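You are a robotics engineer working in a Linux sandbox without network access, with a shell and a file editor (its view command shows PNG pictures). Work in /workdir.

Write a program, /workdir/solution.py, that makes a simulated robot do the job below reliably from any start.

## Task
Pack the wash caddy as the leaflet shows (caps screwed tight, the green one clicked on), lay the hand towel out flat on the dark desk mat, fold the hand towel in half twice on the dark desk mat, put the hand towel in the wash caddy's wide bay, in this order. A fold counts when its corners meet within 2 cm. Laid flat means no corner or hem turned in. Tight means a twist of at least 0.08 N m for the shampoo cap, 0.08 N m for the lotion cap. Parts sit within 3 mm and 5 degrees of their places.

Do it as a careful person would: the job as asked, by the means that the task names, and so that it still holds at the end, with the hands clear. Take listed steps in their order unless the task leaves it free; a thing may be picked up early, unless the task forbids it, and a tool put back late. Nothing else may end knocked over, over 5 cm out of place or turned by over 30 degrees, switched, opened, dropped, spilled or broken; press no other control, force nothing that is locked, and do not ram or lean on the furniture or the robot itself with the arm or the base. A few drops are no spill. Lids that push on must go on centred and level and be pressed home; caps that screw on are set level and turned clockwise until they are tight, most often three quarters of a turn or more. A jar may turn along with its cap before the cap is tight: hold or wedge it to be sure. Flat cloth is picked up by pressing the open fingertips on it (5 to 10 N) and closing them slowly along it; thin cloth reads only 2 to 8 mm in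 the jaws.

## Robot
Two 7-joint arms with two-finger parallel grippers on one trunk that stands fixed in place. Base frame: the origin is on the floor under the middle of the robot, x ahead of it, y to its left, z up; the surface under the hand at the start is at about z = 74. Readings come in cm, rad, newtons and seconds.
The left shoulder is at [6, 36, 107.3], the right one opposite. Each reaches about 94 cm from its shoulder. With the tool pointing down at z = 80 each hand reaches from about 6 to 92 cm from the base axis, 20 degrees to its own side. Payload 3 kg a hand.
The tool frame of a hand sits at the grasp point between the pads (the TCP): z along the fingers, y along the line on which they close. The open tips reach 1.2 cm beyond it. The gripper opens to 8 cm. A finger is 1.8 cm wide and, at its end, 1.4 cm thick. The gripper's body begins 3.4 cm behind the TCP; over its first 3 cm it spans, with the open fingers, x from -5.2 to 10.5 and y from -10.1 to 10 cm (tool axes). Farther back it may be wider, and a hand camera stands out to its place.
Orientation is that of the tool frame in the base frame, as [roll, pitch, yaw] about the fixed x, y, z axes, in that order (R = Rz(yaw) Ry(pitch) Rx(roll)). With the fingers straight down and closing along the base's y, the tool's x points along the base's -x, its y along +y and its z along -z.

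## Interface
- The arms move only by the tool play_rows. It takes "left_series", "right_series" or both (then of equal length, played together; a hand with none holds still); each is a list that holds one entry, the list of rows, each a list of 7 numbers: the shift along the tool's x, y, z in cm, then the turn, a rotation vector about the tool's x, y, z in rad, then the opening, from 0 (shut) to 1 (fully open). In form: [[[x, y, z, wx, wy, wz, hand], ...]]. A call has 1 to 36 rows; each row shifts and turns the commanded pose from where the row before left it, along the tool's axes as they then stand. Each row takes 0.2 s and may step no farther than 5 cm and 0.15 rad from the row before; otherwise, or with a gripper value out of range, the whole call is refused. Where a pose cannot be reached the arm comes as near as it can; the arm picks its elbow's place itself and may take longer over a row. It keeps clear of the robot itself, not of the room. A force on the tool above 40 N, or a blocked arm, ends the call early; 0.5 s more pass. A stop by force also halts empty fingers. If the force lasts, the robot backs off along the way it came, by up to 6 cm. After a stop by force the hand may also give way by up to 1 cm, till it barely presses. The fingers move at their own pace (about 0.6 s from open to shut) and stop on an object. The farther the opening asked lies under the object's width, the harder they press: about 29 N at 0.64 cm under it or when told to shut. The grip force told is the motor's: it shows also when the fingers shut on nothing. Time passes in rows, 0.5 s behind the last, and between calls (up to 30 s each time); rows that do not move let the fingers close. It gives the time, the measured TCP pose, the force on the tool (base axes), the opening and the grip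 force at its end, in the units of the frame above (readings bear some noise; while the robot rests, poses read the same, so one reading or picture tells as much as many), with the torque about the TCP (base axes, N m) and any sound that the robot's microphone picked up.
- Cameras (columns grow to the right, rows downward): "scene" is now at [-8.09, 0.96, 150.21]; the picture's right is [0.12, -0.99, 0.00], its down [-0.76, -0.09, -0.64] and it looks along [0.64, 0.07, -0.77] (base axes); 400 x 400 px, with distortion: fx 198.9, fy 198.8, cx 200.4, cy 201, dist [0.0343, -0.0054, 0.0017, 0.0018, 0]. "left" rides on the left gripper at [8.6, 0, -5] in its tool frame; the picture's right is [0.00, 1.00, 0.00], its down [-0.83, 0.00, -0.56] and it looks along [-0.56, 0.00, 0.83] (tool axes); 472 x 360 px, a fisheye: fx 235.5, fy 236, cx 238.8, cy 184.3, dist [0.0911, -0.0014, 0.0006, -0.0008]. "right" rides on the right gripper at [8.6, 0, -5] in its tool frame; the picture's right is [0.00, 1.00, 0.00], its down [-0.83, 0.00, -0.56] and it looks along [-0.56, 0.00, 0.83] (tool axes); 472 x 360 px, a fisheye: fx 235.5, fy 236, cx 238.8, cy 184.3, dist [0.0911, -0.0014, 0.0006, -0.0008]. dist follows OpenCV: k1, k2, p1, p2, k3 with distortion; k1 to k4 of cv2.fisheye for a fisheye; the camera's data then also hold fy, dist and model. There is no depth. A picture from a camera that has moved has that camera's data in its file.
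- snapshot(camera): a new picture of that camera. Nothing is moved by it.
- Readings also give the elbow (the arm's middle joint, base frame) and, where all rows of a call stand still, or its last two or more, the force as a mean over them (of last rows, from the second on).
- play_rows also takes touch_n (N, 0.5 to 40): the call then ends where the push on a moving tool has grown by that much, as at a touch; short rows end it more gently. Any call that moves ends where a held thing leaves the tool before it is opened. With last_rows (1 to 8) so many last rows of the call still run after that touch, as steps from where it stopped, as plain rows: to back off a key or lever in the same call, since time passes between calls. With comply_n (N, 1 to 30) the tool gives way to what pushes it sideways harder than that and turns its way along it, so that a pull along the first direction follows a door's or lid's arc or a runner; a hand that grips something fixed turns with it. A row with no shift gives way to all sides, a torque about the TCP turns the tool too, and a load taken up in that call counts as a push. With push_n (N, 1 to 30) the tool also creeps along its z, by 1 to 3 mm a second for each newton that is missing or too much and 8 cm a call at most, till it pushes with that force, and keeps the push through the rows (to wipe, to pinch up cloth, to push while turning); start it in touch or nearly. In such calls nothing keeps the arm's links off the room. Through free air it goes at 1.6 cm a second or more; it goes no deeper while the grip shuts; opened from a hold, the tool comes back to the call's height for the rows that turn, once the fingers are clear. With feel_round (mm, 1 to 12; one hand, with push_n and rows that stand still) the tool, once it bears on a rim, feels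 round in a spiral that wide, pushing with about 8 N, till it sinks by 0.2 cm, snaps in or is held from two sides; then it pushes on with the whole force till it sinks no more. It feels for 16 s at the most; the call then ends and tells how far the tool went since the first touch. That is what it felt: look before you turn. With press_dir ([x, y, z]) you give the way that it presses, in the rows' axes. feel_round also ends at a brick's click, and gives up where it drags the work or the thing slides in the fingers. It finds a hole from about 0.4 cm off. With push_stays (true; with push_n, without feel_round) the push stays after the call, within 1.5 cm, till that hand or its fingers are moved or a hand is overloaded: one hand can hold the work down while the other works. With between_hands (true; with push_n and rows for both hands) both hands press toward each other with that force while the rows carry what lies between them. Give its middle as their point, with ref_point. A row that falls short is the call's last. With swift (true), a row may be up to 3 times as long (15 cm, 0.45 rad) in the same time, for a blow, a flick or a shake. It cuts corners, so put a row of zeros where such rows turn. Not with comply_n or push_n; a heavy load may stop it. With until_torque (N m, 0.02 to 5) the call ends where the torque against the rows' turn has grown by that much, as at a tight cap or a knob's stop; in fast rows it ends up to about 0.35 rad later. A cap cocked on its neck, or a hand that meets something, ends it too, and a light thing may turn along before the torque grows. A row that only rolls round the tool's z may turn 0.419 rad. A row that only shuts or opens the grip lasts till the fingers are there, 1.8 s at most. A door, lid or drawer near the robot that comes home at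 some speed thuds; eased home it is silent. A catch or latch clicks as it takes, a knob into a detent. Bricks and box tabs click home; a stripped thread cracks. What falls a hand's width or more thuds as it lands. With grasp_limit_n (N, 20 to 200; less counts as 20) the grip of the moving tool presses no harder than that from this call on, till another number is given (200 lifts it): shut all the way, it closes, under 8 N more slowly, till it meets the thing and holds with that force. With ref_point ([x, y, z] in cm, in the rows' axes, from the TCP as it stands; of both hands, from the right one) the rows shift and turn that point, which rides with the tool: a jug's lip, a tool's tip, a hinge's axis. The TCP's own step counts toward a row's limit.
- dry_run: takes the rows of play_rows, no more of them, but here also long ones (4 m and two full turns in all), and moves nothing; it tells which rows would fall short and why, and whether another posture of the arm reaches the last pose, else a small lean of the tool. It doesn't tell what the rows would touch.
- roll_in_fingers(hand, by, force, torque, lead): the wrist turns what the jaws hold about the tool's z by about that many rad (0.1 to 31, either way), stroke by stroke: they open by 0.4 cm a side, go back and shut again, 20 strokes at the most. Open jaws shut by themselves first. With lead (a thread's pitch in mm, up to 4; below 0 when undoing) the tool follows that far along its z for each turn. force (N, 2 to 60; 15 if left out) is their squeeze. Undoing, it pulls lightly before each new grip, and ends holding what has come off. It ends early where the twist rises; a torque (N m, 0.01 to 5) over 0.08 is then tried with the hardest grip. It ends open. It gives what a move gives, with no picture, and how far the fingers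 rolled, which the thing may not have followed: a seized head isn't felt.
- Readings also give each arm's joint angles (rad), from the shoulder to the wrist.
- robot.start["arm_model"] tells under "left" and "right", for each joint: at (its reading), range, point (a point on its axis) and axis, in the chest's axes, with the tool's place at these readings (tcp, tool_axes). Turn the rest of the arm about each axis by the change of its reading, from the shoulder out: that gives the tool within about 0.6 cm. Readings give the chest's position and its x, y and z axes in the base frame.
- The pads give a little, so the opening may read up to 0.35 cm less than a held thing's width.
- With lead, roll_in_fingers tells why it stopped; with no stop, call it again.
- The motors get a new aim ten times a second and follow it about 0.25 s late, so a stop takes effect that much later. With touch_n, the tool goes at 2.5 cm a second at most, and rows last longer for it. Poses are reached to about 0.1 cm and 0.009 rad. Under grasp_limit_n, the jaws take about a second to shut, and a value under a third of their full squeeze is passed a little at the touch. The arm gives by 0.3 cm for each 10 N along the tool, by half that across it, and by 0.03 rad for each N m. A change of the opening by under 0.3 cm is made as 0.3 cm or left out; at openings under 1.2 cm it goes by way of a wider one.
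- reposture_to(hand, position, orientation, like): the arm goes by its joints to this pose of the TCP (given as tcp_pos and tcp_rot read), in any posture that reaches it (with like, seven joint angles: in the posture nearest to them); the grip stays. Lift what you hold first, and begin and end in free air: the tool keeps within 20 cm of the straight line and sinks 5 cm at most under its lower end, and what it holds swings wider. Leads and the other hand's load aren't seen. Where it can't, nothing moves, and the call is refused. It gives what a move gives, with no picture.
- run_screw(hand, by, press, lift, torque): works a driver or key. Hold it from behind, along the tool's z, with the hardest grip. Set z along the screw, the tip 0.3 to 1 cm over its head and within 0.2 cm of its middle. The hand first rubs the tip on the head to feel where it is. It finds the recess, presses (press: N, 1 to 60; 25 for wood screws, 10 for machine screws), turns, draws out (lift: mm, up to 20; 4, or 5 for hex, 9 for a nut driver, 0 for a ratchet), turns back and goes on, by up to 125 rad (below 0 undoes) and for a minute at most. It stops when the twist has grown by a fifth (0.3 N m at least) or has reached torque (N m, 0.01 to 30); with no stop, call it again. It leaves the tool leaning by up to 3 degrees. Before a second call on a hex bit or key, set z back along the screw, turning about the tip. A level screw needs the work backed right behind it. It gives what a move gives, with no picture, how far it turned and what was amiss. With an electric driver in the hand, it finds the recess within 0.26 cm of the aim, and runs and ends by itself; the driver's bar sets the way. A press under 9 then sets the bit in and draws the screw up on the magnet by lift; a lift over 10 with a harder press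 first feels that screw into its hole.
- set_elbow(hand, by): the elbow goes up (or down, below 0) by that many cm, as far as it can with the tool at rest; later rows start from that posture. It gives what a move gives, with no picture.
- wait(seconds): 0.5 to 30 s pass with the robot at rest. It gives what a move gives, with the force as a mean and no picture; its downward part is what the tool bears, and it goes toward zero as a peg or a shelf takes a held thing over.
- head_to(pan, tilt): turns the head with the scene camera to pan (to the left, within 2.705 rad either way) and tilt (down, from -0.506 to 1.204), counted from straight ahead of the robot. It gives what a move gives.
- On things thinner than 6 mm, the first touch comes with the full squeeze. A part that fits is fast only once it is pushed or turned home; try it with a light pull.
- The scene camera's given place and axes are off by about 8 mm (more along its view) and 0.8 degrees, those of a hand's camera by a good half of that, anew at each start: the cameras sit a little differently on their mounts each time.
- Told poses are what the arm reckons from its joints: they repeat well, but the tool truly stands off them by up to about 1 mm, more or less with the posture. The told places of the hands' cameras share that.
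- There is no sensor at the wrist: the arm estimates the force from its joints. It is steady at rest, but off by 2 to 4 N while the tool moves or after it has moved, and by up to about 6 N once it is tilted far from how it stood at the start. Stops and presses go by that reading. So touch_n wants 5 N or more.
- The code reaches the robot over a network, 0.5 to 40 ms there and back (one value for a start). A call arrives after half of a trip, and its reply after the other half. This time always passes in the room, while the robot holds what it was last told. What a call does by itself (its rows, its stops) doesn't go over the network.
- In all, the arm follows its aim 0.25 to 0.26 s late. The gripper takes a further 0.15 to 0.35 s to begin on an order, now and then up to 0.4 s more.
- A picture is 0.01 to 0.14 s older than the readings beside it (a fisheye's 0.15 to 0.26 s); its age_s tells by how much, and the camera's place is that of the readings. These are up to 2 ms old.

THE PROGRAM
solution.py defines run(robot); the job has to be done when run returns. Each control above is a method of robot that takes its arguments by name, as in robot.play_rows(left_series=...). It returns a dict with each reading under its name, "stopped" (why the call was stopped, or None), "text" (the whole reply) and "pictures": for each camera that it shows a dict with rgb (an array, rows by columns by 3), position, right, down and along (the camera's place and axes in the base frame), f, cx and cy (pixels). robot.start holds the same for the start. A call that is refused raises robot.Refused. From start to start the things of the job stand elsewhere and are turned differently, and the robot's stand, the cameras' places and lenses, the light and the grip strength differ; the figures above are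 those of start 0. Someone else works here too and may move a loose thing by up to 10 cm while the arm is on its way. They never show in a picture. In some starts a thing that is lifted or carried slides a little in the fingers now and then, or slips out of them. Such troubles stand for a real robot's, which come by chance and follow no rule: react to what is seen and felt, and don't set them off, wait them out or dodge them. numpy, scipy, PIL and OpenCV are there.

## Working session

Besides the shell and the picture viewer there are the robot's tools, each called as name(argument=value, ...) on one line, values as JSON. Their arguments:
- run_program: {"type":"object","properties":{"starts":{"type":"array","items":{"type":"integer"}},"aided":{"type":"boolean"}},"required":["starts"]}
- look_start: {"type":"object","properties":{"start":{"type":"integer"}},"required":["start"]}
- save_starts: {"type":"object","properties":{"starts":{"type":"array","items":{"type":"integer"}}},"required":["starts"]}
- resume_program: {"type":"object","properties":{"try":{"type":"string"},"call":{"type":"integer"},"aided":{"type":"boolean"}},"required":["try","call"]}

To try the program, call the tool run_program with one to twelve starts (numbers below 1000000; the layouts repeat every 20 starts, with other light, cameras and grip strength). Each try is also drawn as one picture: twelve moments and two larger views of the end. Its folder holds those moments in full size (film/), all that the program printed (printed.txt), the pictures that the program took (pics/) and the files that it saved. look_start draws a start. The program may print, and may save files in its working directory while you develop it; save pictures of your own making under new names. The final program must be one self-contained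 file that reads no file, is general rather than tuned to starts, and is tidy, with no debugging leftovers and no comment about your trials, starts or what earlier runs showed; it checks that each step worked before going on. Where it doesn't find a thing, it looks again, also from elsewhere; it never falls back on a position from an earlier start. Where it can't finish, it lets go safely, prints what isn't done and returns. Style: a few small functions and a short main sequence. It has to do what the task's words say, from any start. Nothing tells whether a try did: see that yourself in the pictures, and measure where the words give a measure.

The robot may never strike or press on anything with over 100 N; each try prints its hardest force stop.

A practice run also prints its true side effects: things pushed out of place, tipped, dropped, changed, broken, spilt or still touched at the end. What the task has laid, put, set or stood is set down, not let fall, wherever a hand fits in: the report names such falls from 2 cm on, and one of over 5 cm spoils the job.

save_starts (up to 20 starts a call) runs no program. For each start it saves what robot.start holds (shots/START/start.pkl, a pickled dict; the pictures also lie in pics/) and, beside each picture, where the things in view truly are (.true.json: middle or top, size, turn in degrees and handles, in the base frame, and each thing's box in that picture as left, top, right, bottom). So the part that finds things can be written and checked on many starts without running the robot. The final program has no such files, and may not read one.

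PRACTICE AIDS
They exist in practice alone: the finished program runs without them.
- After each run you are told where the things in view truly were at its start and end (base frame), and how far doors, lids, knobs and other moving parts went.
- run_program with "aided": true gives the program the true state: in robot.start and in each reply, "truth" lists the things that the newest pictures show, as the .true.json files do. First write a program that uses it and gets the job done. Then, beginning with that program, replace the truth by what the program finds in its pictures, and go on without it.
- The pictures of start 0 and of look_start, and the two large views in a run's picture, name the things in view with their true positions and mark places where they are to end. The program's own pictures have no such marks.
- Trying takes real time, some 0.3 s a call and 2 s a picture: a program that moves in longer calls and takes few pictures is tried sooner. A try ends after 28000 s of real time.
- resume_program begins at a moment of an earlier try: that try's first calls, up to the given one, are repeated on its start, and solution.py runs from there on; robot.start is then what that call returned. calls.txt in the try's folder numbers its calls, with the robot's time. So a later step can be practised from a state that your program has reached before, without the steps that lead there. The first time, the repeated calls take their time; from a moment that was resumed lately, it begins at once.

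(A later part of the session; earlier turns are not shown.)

```bash
cd /workdir && cat dev/towelsee.py dev/toweldo.py dev/mt.py dev/mk.py
```

```text
# ---------------------------------------------------------------- finding the mat and the towel

LONG, SHORT = 41.7, 27.5  # the towel's sides
CELL = 0.2  # the spacing of a view from above

Tip = namedtuple("Tip", "point inward angle square")  # square: a clean corner of the cloth


def towel_middle(view):
    places = grid((60, 10), 60, 1.0)
    cloth = share_seen([view], [view.mask("orange")], places, [TABLE + 2])
    lit = np.nan_to_num(view.at(view.hsv[..., 2], level(places, TABLE + 2)))
    score, middle = peak(gaussian_filter(cloth * lit, 5), places)
    return middle if score > 0.2 * np.median(view.hsv[..., 2]) else None


def rough_mat_corner(view, middle):
    """The mat's near left corner: where it first turns bright on the way out from the towel."""
    steps, across = np.arange(0, 55, 0.25), np.arange(-14, 14, 1.0)
    corner = []
    for way in np.array([(-1, 0), (0, 1)]):
        points = level(middle + steps[:, None, None] * way + across[:, None] * left_of(way), TABLE)
        light = np.median(np.nan_to_num(view.at(view.rgb[..., 2], points)), axis=1)
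        rise = light[6:] - light[:-6]
        if rise.max() < 0.3 * np.median(light[:60]):
            raise Trouble("cannot see the edge of the mat")
        corner.append(middle + steps[3 + np.argmax(rise)] * way)
    return np.array([corner[0][0], corner[1][1]])


def fit_mat(views, corner):
    """Fits the mat's near and left edges, and the camera's errors with them; gives their corner."""
    edge = np.array([(0, -y, 0) for y in range(2, 60)] + [(x, 0, 0) for x in range(2, 38)], float)
    outward = np.where(edge[:, :1] > 0, (0, 1, 0), (-1, 0, 0))
    start = values = np.r_[views[0].mount, corner, TABLE, 0]

    def misfit(values):
        return np.concatenate([np.sum((view.project(placed(points, values[8:]), values[:8]) - edges) * normals, axis=1)
                               for view, points, normals, edges in marks])

    for width in (20, 12, 6, 3):
        marks = []
        for view in views:
            here, out, along = (view.project(placed(edge + 0.1 * way, values[8:])) for way in (0, outward, np.cross(outward, (0, 0, 1))))
            normals = left_of(unit(along - here))
            normals *= np.sign(np.sum(normals * (out - here), axis=1))[:, None]
            edges, found = colour_edges(view, "dark", here, normals, width)
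            marks.append((view, edge[found], normals[found], edges[found]))
        values = robust_fit(misfit, values, start, np.r_[MOUNT_SLACK, 2, 2, 0, 0.05], width / 6)
        views[0].mount[:] = values[:8]
    return values[8:10]


class Towel:
    """The towel as a view from above shows it within a box of the table: outline, tips and dark lines."""

    def __init__(self, view, low, high, height=TABLE + 0.3):
        places = grid((low + high) / 2, np.max(high - low) / 2, CELL)
        self.origin = places[0, 0]
        orange, hue, light = (np.nan_to_num(view.at(image, level(places, height)))
                              for image in (view.contrast("orange"), view.mask("orange"), view.rgb[..., 0]))
        inside = (hue > 0.5) & np.all((places > low) & (places < high), axis=-1)
        if inside.sum() * CELL ** 2 < 60:
            raise Trouble("cannot see the towel")
        cloth = np.uint8(inside & (orange > 0.4 * np.median(orange[inside])))
        contour = max(cv2.findContours(cloth, cv2.RETR_EXTERNAL, cv2.CHAIN_APPROX_NONE)[0], key=cv2.contourArea)
        cloth = cv2.fillPoly(np.zeros_like(cloth), [contour], 1)
        self.depth = cv2.distanceTransform(cloth, cv2.DIST_L2, 5) * CELL - cv2.distanceTransform(1 - cloth, cv2.DIST_L2, 5) * CELL
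        self.spread = cloth.sum() * CELL ** 2 / (LONG * SHORT)
        self.middle = places[cloth > 0].mean(axis=0)
        light = gaussian_filter(light, 0.8)
        self.lines = (1 - light / np.maximum(cv2.morphologyEx(light, cv2.MORPH_CLOSE, np.ones((9, 9))), 1)) * (self.depth > 0.7)
        self.outline = self.even(self.origin + gaussian_filter(contour[:, 0, ::-1] * CELL, (1, 0), mode="wrap"))
        self.tips = list(self.find_tips())

    @staticmethod
    def even(ring):
        """The ring, anticlockwise and in steps of one cell."""
        ring = ring if cv2.contourArea(np.float32(ring), oriented=True) > 0 else ring[::-1]
        run = np.r_[0, np.cumsum(norm(np.diff(ring, axis=0)))]
        return np.transpose([np.interp(np.arange(0, run[-1], CELL), run, axis) for axis in ring.T])

    def find_tips(self, reach=20):
        ring = self.outline
        back, ahead = unit(np.roll(ring, reach, axis=0) - ring), unit(np.roll(ring, -reach, axis=0) - ring)
        angles = (heading(back.T) - heading(ahead.T)) % (2 * np.pi)
        for i in np.flatnonzero((angles == minimum_filter1d(angles, 2 * reach, mode="wrap")) & (angles < 2.3)):
            (a, b), (c, d) = (ring.take(i + side * np.array([9, 30]), axis=0, mode="wrap") for side in (-1, 1))
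            square = abs(unit(b - a) @ unit(d - c)) < 0.3
            apex = a + (b - a) * (left_of(d - c) @ (c - a)) / (left_of(d - c) @ (b - a)) if square else ring[i]
            square = square and norm(apex - ring[i]) < 0.9
            yield Tip(apex if square else ring[i], unit(back[i] + ahead[i]), angles[i], square)

    def at(self, image, points):
        return np.nan_to_num(sample(image, (points - self.origin)[..., ::-1] / CELL), nan=-1)

    def edge_between(self, a, b):
        """The share of the way from a to b along which an edge of the cloth shows, outlined or as a dark line."""
        points = np.linspace(a, b, 80)[6:-6, None] + np.arange(-1.4, 1.5, CELL)[:, None] * left_of(unit(b - a))
        line = uniform_filter(self.at(self.lines, points), (5, 1)).max(axis=1) > 0.035
        depth = self.at(self.depth, points)
        return np.mean(line | ((depth.min(axis=1) < 0) & (depth.max(axis=1) > 0)))

    def creases(self, margin):
        """The area of the dark lines farther than margin from the outline."""
        return np.sum((self.lines > 0.06) & (self.depth > margin)) * CELL ** 2

    def size(self):
        return np.sort(cv2.minAreaRect(np.float32(self.outline))[1])
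# ---------------------------------------------------------------- handling the towel

CLOTH_GRIP = TABLE + TIP + 0.1  # the TCP's height with the fingertips on the cloth
INSET = 1.6  # a hem is gripped this far from its corner
HEM_GRIPS = {1: (5.0, 3.5, 0.085, 0.13), 2: (6.0, 4.3, 0.13, 0.2), 4: (7.0, 5.3, 0.2, 0.32)}  # layers: opening, bite, leans

Desk = namedtuple("Desk", "near left caddy")  # the mat's near and left edges, and the middle of the caddy's left rim
Grip = namedtuple("Grip", "hand start end opening")  # the poses before and after the fingers close


def is_clear(desk, p):
    """Whether the hand's body keeps off the caddy and off what stands behind that."""
    body = p[:3] + np.array([(10.5, 3, -3.4), (10.5, -3, -3.4), (3.2, 10, -3.4), (3.2, -10, -3.4), (-3.2, 10, -3.4),
                             (-3.2, -10, -3.4), (-5.2, 0, -3.4), (0, 5, 1), (0, -5, 1)]) @ tool_axes(p).T
    x, y = (body[:, :2] - desk.caddy).T
    return not np.any(((y < 0.8) & (body[:, 2] < CADDY_RIM + 0.8)) | ((y < 9) & (x > 17)))


def first_grip(desk, hand, yaw, opening, start, end):
    """The grip that closes across yaw, turned round or pitched as far as reach and room need; or None."""
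    for pitch, half_turns in product(sorted(np.arange(-0.35, 0.36, 0.05), key=abs), (0, -1, 1)):
        poses = [p + pose((0, 0), 0, yaw + np.pi * half_turns, pitch * toward(yaw)) for p in (start, end)]
        if all(hand.reaches(p) and is_clear(desk, p) for p in poses):
            return Grip(hand, *poses, opening)


def tip_grip(desk, hand, tip):
    """Pinches up a ridge that runs out into the tip."""
    p = pose(tip.point + tip.inward * (2.6 if tip.square else 2.2), CLOTH_GRIP)
    return first_grip(desk, hand, heading(tip.inward), 4.0, p, p)


def hem_grip(desk, hand, point, outward, yaw, layers=1):
    """One finger holds the cloth down while the other, on the mat, scoops the hem up against it."""
    opening, bite, lean, last_lean = HEM_GRIPS[layers]
    return first_grip(desk, hand, yaw, opening, pose(point + outward * (opening / 2 - bite), CLOTH_GRIP, 0, lean * outward),
                      pose(point - outward * bite, CLOTH_GRIP, 0, last_lean * outward))


def park(hand, desk):
    """Takes the hand out of the other's way: the right one beyond the caddy, the left one to the mat's end."""
    here = hand.pose
    x = max(desk.caddy[0] - 3, 42)
    y = desk.left - 10 if hand.name == "left" else desk.caddy[1] - 34
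    if norm(here[:2] - (x, y)) > 12 or here[2] < TABLE + 20:
        hand.go(hand.eased(shifted(here, z=5)), hand.eased(pose((x, here[1]), TABLE + 24, here[3])), hand.eased(pose((x, y), TABLE + 26)))


def approach(grip, desk):
    hand, goal = grip.hand, grip.start
    over = pose((min(goal[0], max(desk.caddy[0], 45)), goal[1]), TABLE + 20, goal[3])
    hand.go(hand.eased(over), hand.eased(shifted(goal, z=9)), hand.eased(shifted(goal, z=5)), opening=grip.opening)


def pinch(desk, grips):
    """Presses the open fingertips on the cloth and closes them slowly along it."""
    for grip in grips:
        approach(grip, desk)
    for hand, start, end, opening in grips:
        hand.touch(shifted(start, z=-1.2), 5)
        hand.press(7, 2)
        shares = np.minimum(np.arange(1, 12) / 8, 1)
        hand.go(*(hand.pose + share * (end - start) for share in shares), opening=opening * (1 - shares), push_n=7,
                press_dir=(-tool_axes(start)[2]).tolist())
    hands = [grip.hand for grip in grips]
    hands[0].rig.go({hand: [hand.eased(shifted(hand.pose, z=1.5))] for hand in hands}, step=0.75, rest=1)
    log('PINCH', [hand.gap for hand in hands])
    if not all(hand.holds for hand in hands):
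        raise Trouble("the pinch got no cloth")


def let_go(rig, opening=5.0, leave=(0.0, 0.0)):
    """Sets down what the hands hold of the towel, opens them and lifts them off."""
    hands = [hand for hand in (rig.left, rig.right) if hand.opening == 0]
    for hand in hands:
        if hand.holds and hand.pose[2] > TABLE + 6:
            hand.touch(hand.eased(pose(hand.pose, TABLE + 5, hand.pose[3])), 10)
    if hands:
        rig.go({hand: [hand.pose] for hand in hands}, opening=opening, rest=2)
        rig.go({hand: [hand.eased(shifted(hand.pose, leave, 5))] for hand in hands}, step=2.0)


def carry(rig, ways, **options):
    rig.go({hand: [hand.eased(p) for p in way] for hand, way in ways.items()}, **options)
    if not all(hand.holds for hand in ways):
        raise Trouble("the towel slipped out of the fingers")


def find_desk(rig, kit):
    """Finds the mat's edges from several sides, which also tells the errors of the left hand's camera."""
    hand = rig.left
    middle = find_with_head(rig, towel_middle)
    views = [hand.look(hand.eased(pose(middle + [0, 9], TABLE + 32, 0.0, (0.38, 0.0))), opening=8)]
    corner = rough_mat_corner(views[0], middle)
    for x, y, yaw in ((22, -14, 1.3), (20, -16, -0.1), (18, -22, -1.5), (15, -17, -2.7)):
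        views.append(hand.look(hand.eased(pose(corner + [x, y], TABLE + 17, yaw, 0.2 * toward(yaw)))))
    return Desk(*fit_mat(views, corner), placed([0, 24.25, 0], kit["caddy"])[:2])


def see_towel(rig, desk, height=TABLE + 0.3):
    """The towel from above, with the hands clear of it."""
    hand = rig.left
    park(rig.right, desk)
    low, high = np.array([desk.near - 4, desk.caddy[1] - 8]), np.array([desk.near + 50, desk.left + 4])
    middle = np.array([desk.near + 21, desk.left - 28])
    view = hand.look(*route(hand, pose(middle, TABLE + 32, 0.0, (0.38, 0.0)), 0)[1:], opening=8)
    towel = Towel(view, low, high, height)
    spy_towel(rig, view, towel, desk)
    return towel


def work_corner(rig, desk):
    """Where the flat towel's near right corner is to lie, so that both hands can get at its hems."""
    beside = desk.caddy[1] + 13
    for shift in np.arange(0, 12, 0.5):
        corner = np.array([desk.near + 3.5 + shift, beside + min(shift, 3.5)])
        if norm(corner + [0, LONG - INSET] - rig.left.shoulder[:2]) > 31:
            return corner
    return corner


def hang_and_drag(rig, desk, grip, tip):
    """Lifts the towel by one tip and draws it out into a strip."""
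    hand = grip.hand
    first, last = np.array([desk.near + 34, desk.left - 9]), np.array([desk.near + 10, desk.caddy[1] + 14])
    pinch(desk, [grip])
    yaw = grip.end[3] + wrap(heading(first - last) - heading(tip.inward))
    yaw = min(yaw + np.array([-2, 0, 2]) * np.pi, key=lambda a: abs(a - np.mean(hand.yaws(last))))
    way = [pose(first + share * (last - first), TABLE + z, yaw) for share, z in ((0, 53), (0, 48), (0.57, 22), (0.87, 8), (1, 2))]
    carry(rig, {hand: [shifted(hand.pose, z=14), *way]})
    let_go(rig, 4.0)


def stretch_and_lay(rig, desk, grips, span, depth, corner):
    """Lifts the towel by two corners, pulls it taut to about span and draws it out depth cm away from the robot.

    corner is where its trailing side is to lie, on the line of the right hand.
    """
    pinch(desk, grips)
    right, left = rig.right, rig.left
    across = left.pose[:2] - right.pose[:2]
    yaws = {hand: hand.pose[3] + wrap(np.pi / 2 - heading(across)) for hand in (right, left)}
    centre = corner[1] + span / 2

    def both(width, *stations):
        return {hand: [pose((corner[0] + x, centre + side * width / 2), TABLE + z, yaws[hand]) for x, z in stations]
                for hand, side in ((right, -1), (left, 1))}

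    top = (-2.5, depth + 3.5)
    carry(rig, {hand: [shifted(hand.pose, z=10)] for hand in (right, left)})
    carry(rig, both(min(norm(across), span) - 2, top), rest=2)
    carry(rig, both(span + 2.5, top), step=0.5, touch_n=6)
    width = norm(left.pose[:3] - right.pose[:3]) - 1.0
    log('TAUT', width + 1)
    carry(rig, both(width, (-2.5, depth - 0.5), (0.38 * depth, 0.68 * depth), (0.8 * depth, 7), (depth, 2.3)), step=3)
    let_go(rig)


def long_hems(towel):
    """The pairs of tips, right one first, between which a long hem lies in the open."""
    for pair in combinations(towel.tips, 2):
        a, b = sorted(pair, key=lambda tip: tip.point[1])
        if 35 < norm(a.point - b.point) < LONG + 3 and (a.square or b.square) and towel.edge_between(a.point, b.point) > 0.75:
            yield a, b


def hem_grips(rig, desk, towel, a, b):
    """The grips of the right and the left hand at the ends of a hem."""
    along = unit(b.point - a.point)
    outward = left_of(along) * np.sign(left_of(along) @ (a.point - towel.middle))
    return [hem_grip(desk, hand, tip.point + INSET * way, outward, heading(way)) if tip.square else tip_grip(desk, hand, tip)
            for hand, tip, way in ((rig.right, a, along), (rig.left, b, -along))]


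def spreading_moves(rig, desk, towel):
    """The moves that the towel allows as it lies, the most promising first, as (name, move)."""
    corner = work_corner(rig, desk)
    if towel.spread > 0.56:
        for a, b in sorted(long_hems(towel), key=lambda hem: (hem[0].point[0] + hem[1].point[0]) - 100 * (hem[0].square and hem[1].square)):
            grips = hem_grips(rig, desk, towel, a, b)
            if all(grips):
                yield "hem", partial(stretch_and_lay, rig, desk, grips, LONG - 2 * INSET, SHORT - 2, corner + [0, INSET])
    for pair in sorted(combinations(towel.tips, 2), key=lambda pair: -norm(pair[0].point - pair[1].point)):
        a, b = sorted(pair, key=lambda tip: tip.point[1])
        grips = [tip_grip(desk, rig.right, a), tip_grip(desk, rig.left, b)]
        if norm(a.point - b.point) > LONG + 2 and b.point[1] - a.point[1] > 25 and all(grips):
            yield "diagonal", partial(stretch_and_lay, rig, desk, grips, 45.0, 21.0, np.array([max(desk.near + 5, 36), desk.caddy[1] + 12.5]))
    for tip in sorted(towel.tips, key=lambda tip: -norm(tip.point - towel.middle) - 4 * tip.square):
        grip = tip_grip(desk, rig.left, tip)
        if grip:
            yield "tip", partial(hang_and_drag, rig, desk, grip, tip)
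    middle = Tip(towel.middle, toward(1.0), np.pi, False)
    if grip := tip_grip(desk, rig.left, middle):
        yield "middle", partial(hang_and_drag, rig, desk, grip, middle)


def quad(towel):
    """The four corners: near right, far right, far left, near left."""
    box = cv2.boxPoints(cv2.minAreaRect(np.float32(towel.outline)))
    box = box[np.argsort([heading(p - towel.middle) for p in box])]
    tips = np.array([tip.point for tip in towel.tips]).reshape(-1, 2)
    return np.array([tips[norm(tips - p).argmin()] if np.any(norm(tips - p) < 3) else p for p in box])


def is_flat(towel):
    corners = quad(towel)
    sides = norm(np.roll(corners, -1, axis=0) - corners)
    log('FLAT?', sides, towel.spread, [t.square for t in towel.tips], towel.creases(0.7))
    return (len(towel.tips) == 4 and all(tip.square for tip in towel.tips) and towel.spread > 0.96
            and np.all(np.abs(sides - [SHORT, LONG, SHORT, LONG]) < 1.2) and towel.creases(0.7) < 3)


def fold_grips(rig, desk, towel):
    """The grips for the first fold, if the towel lies flat and where the hands can fold it."""
    if not is_flat(towel):
        return None
    corners = quad(towel)
    a, b = (Tip(point, None, np.pi / 2, True) for point in corners[[0, 3]])
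    grips = hem_grips(rig, desk, towel, a, b)
    return all(grips) and norm(corners[[0, 3]] - work_corner(rig, desk) - [(0, 0), (0, LONG)]).max() < 7 and grips


def spread_out(rig, desk):
    """Lays the towel out flat; gives it as it then lies."""
    past = []
    for _ in range(12):
        towel = see_towel(rig, desk)
        if fold_grips(rig, desk, towel):
            return towel
        moves = list(spreading_moves(rig, desk, towel))
        if not moves:
            raise Trouble("the towel is out of reach")
        name, move = next((entry for entry in moves if past[-3:] != [entry[0]] * 3), moves[-1])
        past.append(name)
        log('MOVE', name, [m[0] for m in moves])
        try:
            move()
        except Trouble as trouble:
            print(trouble); log('TROUBLE', trouble)
            let_go(rig)
    raise Trouble("the towel does not come flat")


def fold_lengthwise(rig, desk, towel):
    """Both hands lay the near hem on the far one."""
    corners = quad(towel)
    grips = fold_grips(rig, desk, towel)
    pinch(desk, grips)
    along, away = unit(corners[2] - corners[1]), unit(corners[1] - corners[0] + corners[2] - corners[3])
    ways = {}
    for grip, goal in zip(grips, (corners[1] + INSET * along, corners[2] - INSET * along)):
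        first, last = grip.hand.pose[:2], goal - 3.0 * away
        ways[grip.hand] = [pose(first + share * (last - first), TABLE + z, grip.end[3]) for share, z in ((0.3, 9.5), (0.55, 10.5), (0.8, 7.5), (1, 3.3))]
    carry(rig, ways, step=1.5, rest=2)
    let_go(rig, 6.0)


def fold_crosswise(rig, desk, towel):
    """The left hand lays the left end on the right one."""
    corners = quad(towel)
    start, goal = (corners[far] + 4.5 * unit(corners[near] - corners[far]) for far, near in ((2, 3), (1, 0)))
    way = unit(goal - start)
    grip = hem_grip(desk, rig.left, start, -way, heading(left_of(way)), 2)
    if not grip:
        raise Trouble("the towel's end is out of reach")
    pinch(desk, [grip])
    first, last = rig.left.pose[:2], goal - 4.4 * way
    carry(rig, {rig.left: [pose(first + share * (last - first), TABLE + z, grip.end[3], lean * way) for share, z, lean in
                           ((0.35, 13.5, 0.6), (0.6, 14.5, 1.0), (0.87, 10.5, 1.0), (1, 5, 0.55))]}, step=1.5, rest=2)
    let_go(rig, 7.0, 2 * way)


def is_folded(towel, size):
    log('FOLDED?', towel.size(), towel.spread, towel.creases(2.2))
    return np.all(np.abs(towel.size() - size) < 2.5) and towel.creases(2.2) < 12


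def put_in_bay(rig, desk, kit, towel):
    """The left hand lifts the packet by its closed end and draws it out in the bay."""
    hand, corners = rig.left, quad(towel)
    start, other = corners[2:].mean(axis=0), corners[:2].mean(axis=0)
    way = unit(other - start)
    grip = hem_grip(desk, hand, start, -way, heading(left_of(way)), 4)
    if not grip:
        raise Trouble("the packet is out of reach")
    pinch(desk, [grip])
    bay, along = placed([*BAY, 0], kit["caddy"])[:2], toward(kit["caddy"][3])
    yaw = grip.end[3] + wrap(heading(-along) - heading(way))
    here = hand.pose
    carry(rig, {hand: [pose(here[:2] + 13 * way, TABLE + 18, here[3]), pose(here[:2] + 13 * way, TABLE + 28, here[3])]}, step=2)
    carry(rig, {hand: [pose(bay - 8.5 * along, TABLE + z, yaw) for z in (28, 19)]}, step=2)
    carry(rig, {hand: [pose(bay + 5.7 * along, TABLE + 4.3, yaw)]}, step=1.3, rest=2)
    let_go(rig, 7.0)


def stow_towel(rig, kit):
    desk = find_desk(rig, kit)
    log('DESK', desk, rig.left.mount.round(3).tolist())
    towel = spread_out(rig, desk)
    fold_lengthwise(rig, desk, towel)
    towel = see_towel(rig, desk, TABLE + 0.7)
    if not is_folded(towel, (SHORT / 2, LONG)):
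        raise Trouble("the first fold is askew")
    fold_crosswise(rig, desk, towel)
    towel = see_towel(rig, desk, TABLE + 1.2)
    if not is_folded(towel, (SHORT / 2, LONG / 2)):
        raise Trouble("the second fold is askew")
    put_in_bay(rig, desk, kit, towel)
    bay = placed([*BAY, 0], kit["caddy"])[:2]
    view = rig.left.look(*route(rig.left, pose(bay, TABLE + 22, -1.2, 0.3 * toward(-1.2)), 0), opening=8)
    spy_towel(rig, view, Towel(view, bay - 18, bay + 18, TABLE + 2), desk)
def run(robot):
    rig = Rig(Spy(robot))
    try:
        stow_towel(rig, survey(rig.right))
    except Trouble as t:
        log('GIVE UP', t); print('give up', t)
def run(robot):
    rig = Rig(Spy(robot))
    try:
        pack_caddy(rig)
    except Trouble as t:
        log('GIVE UP', t); print('give up', t)
```

```bash
cd /workdir && cat dev/kitsee.py dev/kitdo.py
```

```text
# ---------------------------------------------------------------- finding the kit
# A kit maps "caddy", ("bottle", colour) and ("cap", colour) to [x, y, z of the foot, yaw].
# The caddy's place is that of its middle socket.

SOCKETS = {"pink": 8.2, "green": -8.2, "blue": 0.0}  # along the caddy, as the leaflet shows them
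BAY = (0.0, 14.35)
CADDY_FLOOR, CADDY_RIM, TRAY_FLOOR = TABLE + 0.6, TABLE + 4.7, TABLE + 0.4
BOTTLE_HEIGHT = {"pink": 10.0, "green": 11.6, "blue": 10.0}
CAP_HEIGHT = {"pink": 2.0, "green": 3.6, "blue": 2.0}
CAP_HOME = {"pink": 8.4, "green": 8.5, "blue": 8.4}  # a closed cap's rim above the bottle's foot

Solid = namedtuple("Solid", "thing colour points clean")  # clean: the heights at which its outline is fitted
Marks = namedtuple("Marks", "view thing points normals edges sought")


def prism(*rings):
    """The vertices of a square prism with rounded edges, from (half width, radius, height) rings."""
    angles = np.linspace(0, np.pi / 2, 6) + np.arange(4)[:, None] * np.pi / 2
    signs = np.sign(toward(angles.mean(axis=1))).T[:, None]
    return np.vstack([level(((half - r) * signs + r * toward(angles.T).T).reshape(-1, 2), z) for half, r, z in rings])


def kit_solids():
    for colour, along in SOCKETS.items():
        yield Solid("caddy", colour, prism((2.3, 0.01, 0), (2.3, 0.01, 4.1)) + [along, 0, 0], (2.8, 9))
        yield Solid(("bottle", colour), colour, prism((1.78, 0.5, 0), (1.78, 0.5, 8.32), (1.3, 0.05, 8.65)), (4.5, 9))
        yield Solid(("bottle", colour), colour, prism((1.1, 1.1, 8.7), (1.1, 1.1, BOTTLE_HEIGHT[colour])), (0, 0))
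        yield Solid(("cap", colour), colour, prism((1.45, 1.45, 0), (1.45, 1.45, CAP_HEIGHT[colour])), (0.3, 9))


SOLIDS = list(kit_solids())


def placed(points, place):
    return np.asarray(points) @ turn([0, 0, place[3]]).T + place[:3]


def socket(kit, colour):
    return placed([SOCKETS[colour], 0, 0], kit["caddy"])


def outline(view, solid, kit):
    """The solid's own vertices that make its outline in the view, and that outline in pixels."""
    points = placed(solid.points, kit[solid.thing])
    rays = view.rays(points)
    hull = cv2.convexHull(np.float32(rays[:, :2] / np.maximum(rays[:, 2:], 0.1)), returnPoints=False)[:, 0]
    return solid.points[hull], np.float32(view.project(points[hull]))


def share_seen(views, masks, places, heights):
    """For each place, the share of the views whose mask is set there at these heights."""
    values = np.array([view.at(mask, level(places, z)) for view, mask in zip(views, masks) for z in heights])
    return np.nansum(values, axis=0) / np.maximum(np.isfinite(values).sum(axis=0), 0.7 * len(values))


def kit_middle(view):
    """Where the three colours lie closest together on the table."""
    places = grid((65, 0), 70, 1.0)
    near = [gaussian_filter(share_seen([view], [view.mask(c)], places, [TABLE + 4]), 7) for c in SOCKETS]
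    score, middle = peak(np.min(near, axis=0), places)
    return middle if score > 0.02 else None


def search_kit(views, middle, spacing=0.3):
    """The rough places of those things that the views agree on."""
    places = grid(middle, 27, spacing)
    masks = {colour: [view.mask(colour) for view in views] for colour in SOCKETS}

    def fill(colour, heights, width):
        return uniform_filter(share_seen(views, masks[colour], places, heights), int(width / spacing) | 1)

    rims = {colour: fill(colour, [CADDY_RIM - 0.3], 4.8) for colour in SOCKETS}
    rows = [(sum(np.sqrt(np.roll(np.maximum(rims[c], 0), np.rint(-along * toward(yaw) / spacing).astype(int), (0, 1)))
                 for c, along in SOCKETS.items()), yaw) for yaw in np.arange(-1.0, 1.01, 0.05)]
    scores, yaw = max(rows, key=lambda entry: entry[0].max())
    score, xy = peak(scores, places)
    kit = {"caddy": np.array([*xy, CADDY_FLOOR, yaw])} if score > 1.5 else {}
    for colour in SOCKETS:
        score, xy = peak(fill(colour, TABLE + np.array([6.0, 7.5, 8.8]), 3.3), places)
        if score < 0.5:
            continue
        packed = "caddy" in kit and norm(xy - socket(kit, colour)[:2]) < 1.5
        kit["bottle", colour] = np.array([*xy, CADDY_FLOOR if packed else TRAY_FLOOR, yaw])
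        capped = share_seen(views, masks[colour], grid(xy, 0.4, 0.2), [CADDY_FLOOR + BOTTLE_HEIGHT[colour]]).mean()
        for (view, mask), solid in product(zip(views, masks[colour]), SOLIDS):
            if solid.colour == colour and solid.thing in kit:
                cv2.fillConvexPoly(mask, np.int32(outline(view, solid, kit)[1]), 0)
        loose, spot = peak(fill(colour, TRAY_FLOOR + CAP_HEIGHT[colour] * np.array([0.4, 0.9]), 2.1), places)
        if max(capped, loose) > 0.45:
            kit["cap", colour] = np.r_[spot, TRAY_FLOOR, 0] if loose > capped else np.r_[xy, CADDY_FLOOR + CAP_HOME[colour], 0]
    return kit


def outline_marks(view, kit, width):
    """For each solid: points of its free outline, their normals in the picture and the edge pixels found there."""
    solids = [solid for solid in SOLIDS if solid.thing in kit]
    shapes = [outline(view, solid, kit) for solid in solids]
    depths = [norm(view.rays(placed(solid.points.mean(axis=0), kit[solid.thing]))) for solid in solids]
    for solid, (vertices, pixels), depth in zip(solids, shapes, depths):
        run = np.r_[0, np.cumsum(norm(np.roll(pixels, -1, axis=0) - pixels))]
        stations = np.linspace(0, run[-1], 60, endpoint=False) + [[0], [0.3]]
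        own = np.stack([np.interp(stations, run, np.r_[axis, axis[0]]) for axis in vertices.T], axis=-1)
        here, next_to = view.project(placed(own, kit[solid.thing]))
        normals = left_of(unit(next_to - here))
        normals *= np.sign(np.sum(normals * (here - pixels.mean(axis=0)), axis=1))[:, None]
        edges, found = colour_edges(view, solid.colour, here, normals, width)
        free = (own[0, :, 2] > solid.clean[0]) & (own[0, :, 2] < solid.clean[1])
        for other, (_, cover), other_depth in zip(solids, shapes, depths):
            if other is not solid and (other_depth < depth or other.colour == solid.colour):
                free &= np.array([cv2.pointPolygonTest(cover, point, True) < -2 for point in here.tolist()])
        yield Marks(view, solid.thing, own[0][free & found], normals[free & found], edges[free & found], free.sum())


def fit_kit(views, kit, calibrate=False):
    """Moves the things (and the camera on its mount) until their outlines lie on the colour edges."""
    start = np.r_[views[0].mount, np.ravel(list(kit.values()))]
    heights = [0.01 if thing == "caddy" else 0.03 if place[2] < CADDY_RIM else 1.0 for thing, place in kit.items()]
    slack = np.r_[MOUNT_SLACK * calibrate, np.ravel([(1.0, 1.0, z, 0.3) for z in heights])]

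    def misfit(values):
        places = dict(zip(kit, values[8:].reshape(-1, 4)))
        return np.concatenate([np.sum((m.view.project(placed(m.points, places[m.thing]), values[:8]) - m.edges) * m.normals, axis=1)
                               for m in marks])

    values = start
    for width in (8, 6, 4, 3, 2.5):
        marks = [mark for view in views for mark in outline_marks(view, kit, width)]
        values = robust_fit(misfit, values, start, slack, width / 5)
        kit = dict(zip(kit, values[8:].reshape(-1, 4)))
        views[0].mount[:] = values[:8]
    return kit


def support(views, kit, things, width=1.5):
    """The share of the things' free outline along which the views show a colour edge."""
    marks = [m for view in views for m in outline_marks(view, kit, width) if m.thing in things]
    return sum(len(m.points) for m in marks) / max(sum(m.sought for m in marks), 10)
# ---------------------------------------------------------------- packing the kit

PACKING_ORDER = [("bottle", "pink"), ("bottle", "green"), ("bottle", "blue"), ("cap", "pink"), ("cap", "blue"), ("cap", "green")]
OVER_KIT = TABLE + 13.5  # what passes at this height clears the tallest bottle
SURVEY_POSES = [(-4, -2, 23, 1.6), (-2, 0, 24, 0.0), (3, 3, 23, -1.3), (-5, 7, 18, -0.3), (-5, -7, 18, 0.3),
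                (6, -3, 19, 1.7), (0, 0, 31, 0.8), (0, 0, 31, -0.7), (0, 0, 27, 2.2)]  # x, y, z, yaw about the kit


def find_with_head(rig, find):
    """What find makes of the scene camera's picture; it turns the head until there is something."""
    for pan in (None, 0.0, -0.5, 0.5):
        if pan is not None:
            rig.call("head_to", pan=pan, tilt=0.9)
        found = find(View(rig.picture("scene")))
        if found is not None:
            return found
    raise Trouble("the head camera finds nothing")


def route(hand, goal, height):
    """The way to the goal: up to height, across and down."""
    height = max(height, goal[2])
    here = hand.pose
    return [hand.eased(shifted(here, z=max(height - here[2], 0))), hand.eased(shifted(goal, z=height - goal[2])), hand.eased(goal)]


def survey(hand, kit=None):
    """Finds the kit anew from several sides, and from further ones while a thing is missing.

    The first survey, with no kit yet, takes more views and also finds the camera's errors.
    """
    middle = kit["caddy"][:2] + [0, -8] if kit else find_with_head(hand.rig, kit_middle)
    views = []
    for x, y, z, yaw in SURVEY_POSES:
        views.append(hand.look(*route(hand, pose(middle + [x, y], TABLE + z, yaw, 0.25 * toward(yaw)), 0), opening=8))
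        if len(views) < (3 if kit else 6):
            continue
        found = search_kit(views, middle)
        found = found and fit_kit(views, found, calibrate=not kit)
        missing = [thing for thing in ["caddy", *PACKING_ORDER] if thing not in found or support(views, found, [thing]) < 0.35]
        log('SURVEY', [round(support(views, found, [thing]), 2) for thing in found])
        if not missing:
            return found
    raise Trouble(f"cannot find {missing} standing upright")


def recheck(view, kit, things):
    """Refines the things' places from a close view; they must not have moved."""
    fitted = fit_kit([view], kit)
    log('AIM', things, support([view], fitted, things), [(fitted[thing][:2] - kit[thing][:2]).round(2).tolist() for thing in things])
    if support([view], fitted, things) < 0.15:
        raise Trouble(f"{things[-1]} has moved")
    for thing in things:
        if norm(fitted[thing][:2] - kit[thing][:2]) < 0.3:
            kit[thing] = (kit[thing] + fitted[thing]) / 2


def hold(thing, place):
    """The pose in which the hand holds the thing when that stands at the place."""
    kind, colour = thing
    if kind == "bottle":
        yaw = wrap(place[3], np.pi / 2)
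        return pose(place, place[2] + BOTTLE_HEIGHT[colour] - 3.0, yaw, 0.25 * toward(yaw))
    if colour == "green":
        return pose(place, place[2] + 2.4, 0.0, (0.25, 0.0))
    return pose(place, place[2] + 1.7, np.pi / 2 if place[2] < CADDY_RIM else 0.0)


def fetch(hand, kit, thing):
    """Grips the thing and lifts it a little; gives the pose of the grip."""
    width, clearance = (3.6, 7.0) if thing[0] == "bottle" else (2.9, 6.0)
    hover = shifted(hold(thing, kit[thing]), z=clearance)
    recheck(hand.look(*route(hand, hover, OVER_KIT + TIP), opening=width + 2.6), kit, [thing])
    grasp = hold(thing, kit[thing])
    hand.go(hand.eased(shifted(grasp, z=clearance - 2)))
    if hand.touch(grasp, 8) > grasp[2] + 0.5:
        raise Trouble(f"something is in the way of {thing}")
    hand.grip(0)
    if abs(hand.gap - width) > 0.35:
        raise Trouble(f"the grip missed {thing}")
    hand.go(shifted(grasp, z=1.5), step=1.0)
    return grasp


def ease_in(hand, goal, below):
    """Lowers what the hand holds toward the goal and coaxes it past a rim; tells whether the hand came below that height."""
    return hand.touch(goal) < below or hand.press(10, 6) < below or hand.press(8, 5, feel_round=3) < below


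def insert_bottle(hand, kit, thing):
    seat = hold(thing, np.r_[socket(kit, thing[1]), kit["caddy"][3]])
    hand.go(*route(hand, shifted(seat, z=5.5), OVER_KIT + seat[2] - CADDY_FLOOR))
    spy(hand, 'over socket', thing, seat)
    if not ease_in(hand, shifted(seat, z=-0.8), seat[2] + 2.5):
        raise Trouble(f"{thing} does not go into its socket")
    if hand.pose[2] > seat[2] + 0.3:
        hand.press(10, 8)


def slide_in_fingers(view, hand, thing, height):
    """How far a cap that was gripped this high above its rim has since slid down."""
    def seen(slide):
        return support([view], {thing: np.r_[hand.pose[:2], hand.pose[2] - height - slide, 0]}, [thing], 5)

    slides = np.arange(-0.3, 1.3, 0.05)
    scores = np.array([seen(slide) for slide in slides])
    log('SLIDE', np.median(slides[scores >= scores.max() - 0.03]), scores.round(1))
    return np.median(slides[scores >= scores.max() - 0.03])


def put_cap_on(hand, kit, thing):
    """Sets the cap level on its bottle's neck."""
    colour = thing[1]
    rim, neck = CADDY_FLOOR + CAP_HOME[colour], BOTTLE_HEIGHT[colour] - CAP_HOME[colour]
    home = hold(thing, np.r_[kit["bottle", colour][:2], rim, 0])
    view = hand.look(*route(hand, shifted(home, z=neck + 3.5), OVER_KIT + home[2] - rim))
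    recheck(view, kit, ["caddy", ("bottle", colour)])
    home[:3] = *kit["bottle", colour][:2], home[2] + slide_in_fingers(view, hand, thing, home[2] - rim)
    for offset in ((0, 0), (0.2, 0), (-0.2, 0)):
        hand.go(shifted(home, offset, neck + 0.7), step=2.0)
        spy(hand, 'over neck', thing, home)
        if ease_in(hand, shifted(home, offset, -1.0), home[2] + 1.1):
            break
    if not -0.7 < hand.pose[2] - home[2] < 1.1:
        raise Trouble(f"{thing} does not sit on its neck")


def screw_tight(hand):
    for _ in range(3):
        reply = hand.rig.call("roll_in_fingers", hand=hand.name, by=16, force=20, torque=0.15, lead=3)
        if "rose to the torque" in reply["text"]:
            return
        if "nothing" in reply["text"]:
            break
    raise Trouble("the cap did not come tight")


def is_home(kit, thing):
    kind, colour = thing
    if kind == "bottle":
        return norm(kit[thing][:2] - socket(kit, colour)[:2]) < 0.6
    return CADDY_RIM < kit[thing][2] < CADDY_FLOOR + CAP_HOME[colour] + 0.3


def pack_part(hand, kit, thing):
    grasp = fetch(hand, kit, thing)
    try:
        (insert_bottle if thing[0] == "bottle" else put_cap_on)(hand, kit, thing)
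    except Trouble:
        if hand.holds and hand.gap > 2.5:
            hand.go(*route(hand, shifted(grasp, z=3), OVER_KIT + grasp[2] - TABLE))
            hand.touch(shifted(grasp, z=-0.5))
        raise
    if thing == ("cap", "green"):
        hand.press(25, 12)
    elif thing[0] == "cap":
        screw_tight(hand)


def pack_caddy(rig):
    hand = rig.right
    kit = survey(hand)
    for _ in range(10):
        spy_kit(hand, kit)
        thing = next((thing for thing in PACKING_ORDER if not is_home(kit, thing)), None)
        if thing is None:
            return kit
        try:
            pack_part(hand, kit, thing)
        except Trouble as trouble:
            print(trouble); log('TROUBLE', trouble)
        hand.grip(5.5)
        hand.go(hand.eased(shifted(hand.pose, z=max(OVER_KIT + 3 - hand.pose[2], 0))), step=3)
        kit = survey(hand, kit)
    raise Trouble(f"{thing} could not be packed")
```

run_program(starts=[0,6,19], aided=true)

```text
start 0: the program ran to its end; ended at 470 s after 180 calls; force stops 7, the hardest at 40 N; side effects: none; picture: runs/016_start0/film.png
truly, at the start (base frame, cm): shampoo bottle middle [45.0, -27.8, 79.4], turned -90.0 degrees; lotion bottle middle [62.0, -27.8, 79.4], turned -90.0 degrees; mist bottle middle [53.5, -27.8, 80.2], turned -90.0 degrees; shampoo cap middle [53.5, -34.5, 75.4], turned -90.0 degrees; lotion cap middle [45.0, -34.5, 75.4], turned -90.0 degrees; mist cap middle [62.0, -34.5, 76.2], turned -90.0 degrees; hand towel middle [54.9, 31.5, 76.6], its own corners [[47.3, 41.1, 74.3], [59.6, 38.6, 74.3], [69.5, 27.6, 74.6], [53.3, 38.6, 76.8]], 23% lying open; dark desk mat top [58.5, 9.0, 74.0], turned -90.0 degrees; wash caddy's wide bay top [53.5, -2.4, 74.6],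 turned -90.0 degrees; wash caddy middle [53.5, -7.0, 76.3], turned -90.0 degrees; wash caddy leaflet middle [81.2, -4.0, 87.3], turned -86.0 degrees; bottle tray middle [53.5, -31.0, 74.6], turned -90.0 degrees
truly, at the end (base frame, cm): shampoo bottle middle [45.0, -27.8, 79.4], turned -90.0 degrees; lotion bottle middle [62.0, -27.8, 79.4], turned -90.0 degrees; mist bottle middle [53.5, -27.8, 80.2], turned -90.0 degrees; shampoo cap middle [53.5, -34.5, 75.4], turned -90.0 degrees; lotion cap middle [45.0, -34.5, 75.4], turned -90.0 degrees; mist cap middle [62.0, -34.5, 76.2], turned -90.0 degrees; hand towel middle [54.6, 40.7, 74.4], its own corners [[41.7, 19.3, 74.3], [68.0, 21.9, 76.2], [67.1, 62.1, 75.0], [46.6, 60.2, 74.3]], 92% lying open; dark desk mat top [58.5, 9.0, 74.0], turned -90.0 degrees; wash caddy's wide bay top [53.5, -2.4, 74.6], turned -90.0 degrees; wash caddy leaflet middle [81.2, -4.0, 87.3], turned -86.0 degrees; socket bar switch middle [93.9, 34.8, 82.1], turned to -6.0 degrees (shut -6.0, open 6.0); wash caddy middle [53.5, -7.0, 76.3], turned -90.0 degrees
truly, parts that move: socket bar switch turns from -6 (shut) to 6 (open) degrees: -6 at the start, -6 to -6 on the way, -6 at the end
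stopped in row 1 (left hand): the force on the tool passed its limit at 40 N (the readings are from after the stop); the commanded pose is now the measured one
stopped in row 1 (left hand): the force on the tool passed its limit at 40 N (the readings are from after the stop); the commanded pose is now the measured one
stopped in row 5 (left hand): the force on the tool passed its limit at 40 N (the readings are from after the stop); the commanded pose is now the measured one
stopped in row 3 (right hand): the force on the tool passed its limit at 40 N (the readings are from after the stop); the commanded pose is now the measured one
stopped in row 3 (right hand): the force on the tool passed its limit at 40 N (the readings are from after the stop); the commanded pose is now the measured one
stopped in row 2 (right hand): the force on the tool passed its limit at 40 N (the readings are from after the stop); the commanded pose is now the measured one
give up the towel does not come flat

start 6: the program ran to its end; ended at 150 s after 64 calls; force stops 5, the hardest at 40 N; side effects: none; picture: runs/016_start6/film.png
truly, at the start (base frame, cm): shampoo bottle middle [35.0, -47.8, 79.4], turned -90.0 degrees; lotion bottle middle [52.0, -47.8, 79.4], turned -90.0 degrees; mist bottle middle [43.5, -47.8, 80.2], turned -90.0 degrees; shampoo cap middle [43.5, -54.5, 75.4], turned -90.0 degrees; lotion cap middle [35.0, -54.5, 75.4], turned -90.0 degrees; mist cap middle [52.0, -54.5, 76.2], turned -90.0 degrees; hand towel middle [44.9, 11.5, 76.6], its own corners [[37.3, 21.1, 74.3], [49.6, 18.6, 74.3], [59.5, 7.6, 74.6], [43.3, 18.6, 76.8]], 23% lying open; dark desk mat top [48.5, -11.0, 74.0], turned -90.0 degrees; wash caddy's wide bay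 top [43.5, -22.4, 74.6], turned -90.0 degrees; wash caddy middle [43.5, -27.0, 76.3], turned -90.0 degrees; socket bar switch middle [83.9, 14.8, 82.1], turned to -6.0 degrees (shut -6.0, open 6.0); wash caddy leaflet middle [71.5, -25.4, 87.3], turned -92.0 degrees; bottle tray middle [43.5, -51.0, 74.6], turned -90.0 degrees
truly, at the end (base frame, cm): shampoo bottle middle [35.0, -47.8, 79.4], turned -90.0 degrees; lotion bottle middle [52.0, -47.8, 79.4], turned -90.0 degrees; mist bottle middle [43.5, -47.8, 80.2], turned -90.0 degrees; shampoo cap middle [43.5, -54.5, 75.4], turned -90.0 degrees; lotion cap middle [35.0, -54.5, 75.4], turned -90.0 degrees; mist cap middle [52.0, -54.5, 76.2], turned -90.0 degrees; hand towel middle [49.4, 20.0, 74.9], its own corners [[65.0, 40.1, 74.3], [47.3, 25.7, 74.3], [36.9, -1.1, 75.6], [46.6, 12.9, 74.3]], 53% lying open; dark desk mat top [48.5, -11.0, 74.0], turned -90.0 degrees; wash caddy's wide bay top [43.5, -22.4, 74.6], turned -90.0 degrees; wash caddy middle [43.5, -27.0, 76.3], turned -90.0 degrees; socket bar switch middle [83.9, 14.8, 82.1], turned to -6.0 degrees (shut -6.0, open 6.0); wash caddy leaflet middle [71.5, -25.4, 87.3], turned -92.0 degrees
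truly, parts that move: socket bar switch turns from -6 (shut) to 6 (open) degrees: -6 at the start, -6 to -6 on the way, -6 at the end
stopped in row 6 (right hand): the force on the tool passed its limit at 40 N (the readings are from after the stop); the commanded pose is now the measured one
stopped in row 2 (right hand): the force on the tool passed its limit at 40 N (the readings are from after the stop); the commanded pose is now the measured one
stopped in row 4 (right hand): the force on the tool passed its limit at 40 N (the readings are from after the stop); the commanded pose is now the measured one
give up stopped in row 1 (right hand): the force on the tool passed its limit at 40 N (the readings are from after the stop); the commanded pose is now the measured one

start 19: the program ran to its end; ended at 271 s after 111 calls; force stops 0; side effects: none; picture: runs/016_start19/film.png
truly, at the start (base frame, cm): shampoo bottle middle [50.0, -47.8, 79.4], turned -90.0 degrees; lotion bottle middle [67.0, -47.8, 79.4], turned -90.0 degrees; mist bottle middle [58.5, -47.8, 80.2], turned -90.0 degrees; shampoo cap middle [58.5, -54.5, 75.4], turned -90.0 degrees; lotion cap middle [50.0, -54.5, 75.4], turned -90.0 degrees; mist cap middle [67.0, -54.5, 76.2], turned -90.0 degrees; hand towel middle [59.9, 11.5, 76.6], its own corners [[52.3, 21.1, 74.3], [64.6, 18.6, 74.3], [74.5, 7.6, 74.6], [58.3, 18.6, 76.8]], 23% lying open; dark desk mat top [63.5, -11.0, 74.0], turned -90.0 degrees; wash caddy's wide bay top [58.5, -22.4, 74.6], turned -90.0 degrees; wash caddy middle [58.5, -27.0, 76.3], turned -90.0 degrees; bottle tray middle [58.5, -51.0, 74.6], turned -90.0 degrees; wash caddy leaflet middle [87.0, -24.2, 87.3], turned -83.0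 degrees; socket bar switch middle [98.9, 14.8, 82.1], turned to -6.0 degrees (shut -6.0, open 6.0)
truly, at the end (base frame, cm): shampoo bottle middle [50.0, -47.8, 79.4], turned -90.0 degrees; lotion bottle middle [67.0, -47.8, 79.4], turned -90.0 degrees; mist bottle middle [58.5, -47.8, 80.2], turned -90.0 degrees; shampoo cap middle [58.5, -54.5, 75.4], turned -90.0 degrees; lotion cap middle [50.0, -54.5, 75.4], turned -90.0 degrees; mist cap middle [67.0, -54.5, 76.2], turned -90.0 degrees; hand towel middle [57.8, -22.4, 76.0], its own corners [[49.2, -30.8, 76.0], [48.4, -29.0, 76.0], [48.7, -28.6, 75.3], [50.1, -29.6, 74.9]], 26% lying open; dark desk mat top [63.5, -11.0, 74.0], turned -90.0 degrees; wash caddy's wide bay top [58.5, -22.4, 74.6], turned -90.0 degrees; wash caddy middle [58.5, -27.0, 76.3], turned -90.0 degrees; bottle tray middle [58.5, -51.0, 74.6], turned -90.0 degrees; wash caddy leaflet middle [87.0, -24.2, 87.3], turned -83.0 degrees
truly, parts that move: socket bar switch turns from -6 (shut) to 6 (open) degrees: -6 at the start, -6 to -6 on the way, -6 at the end
```

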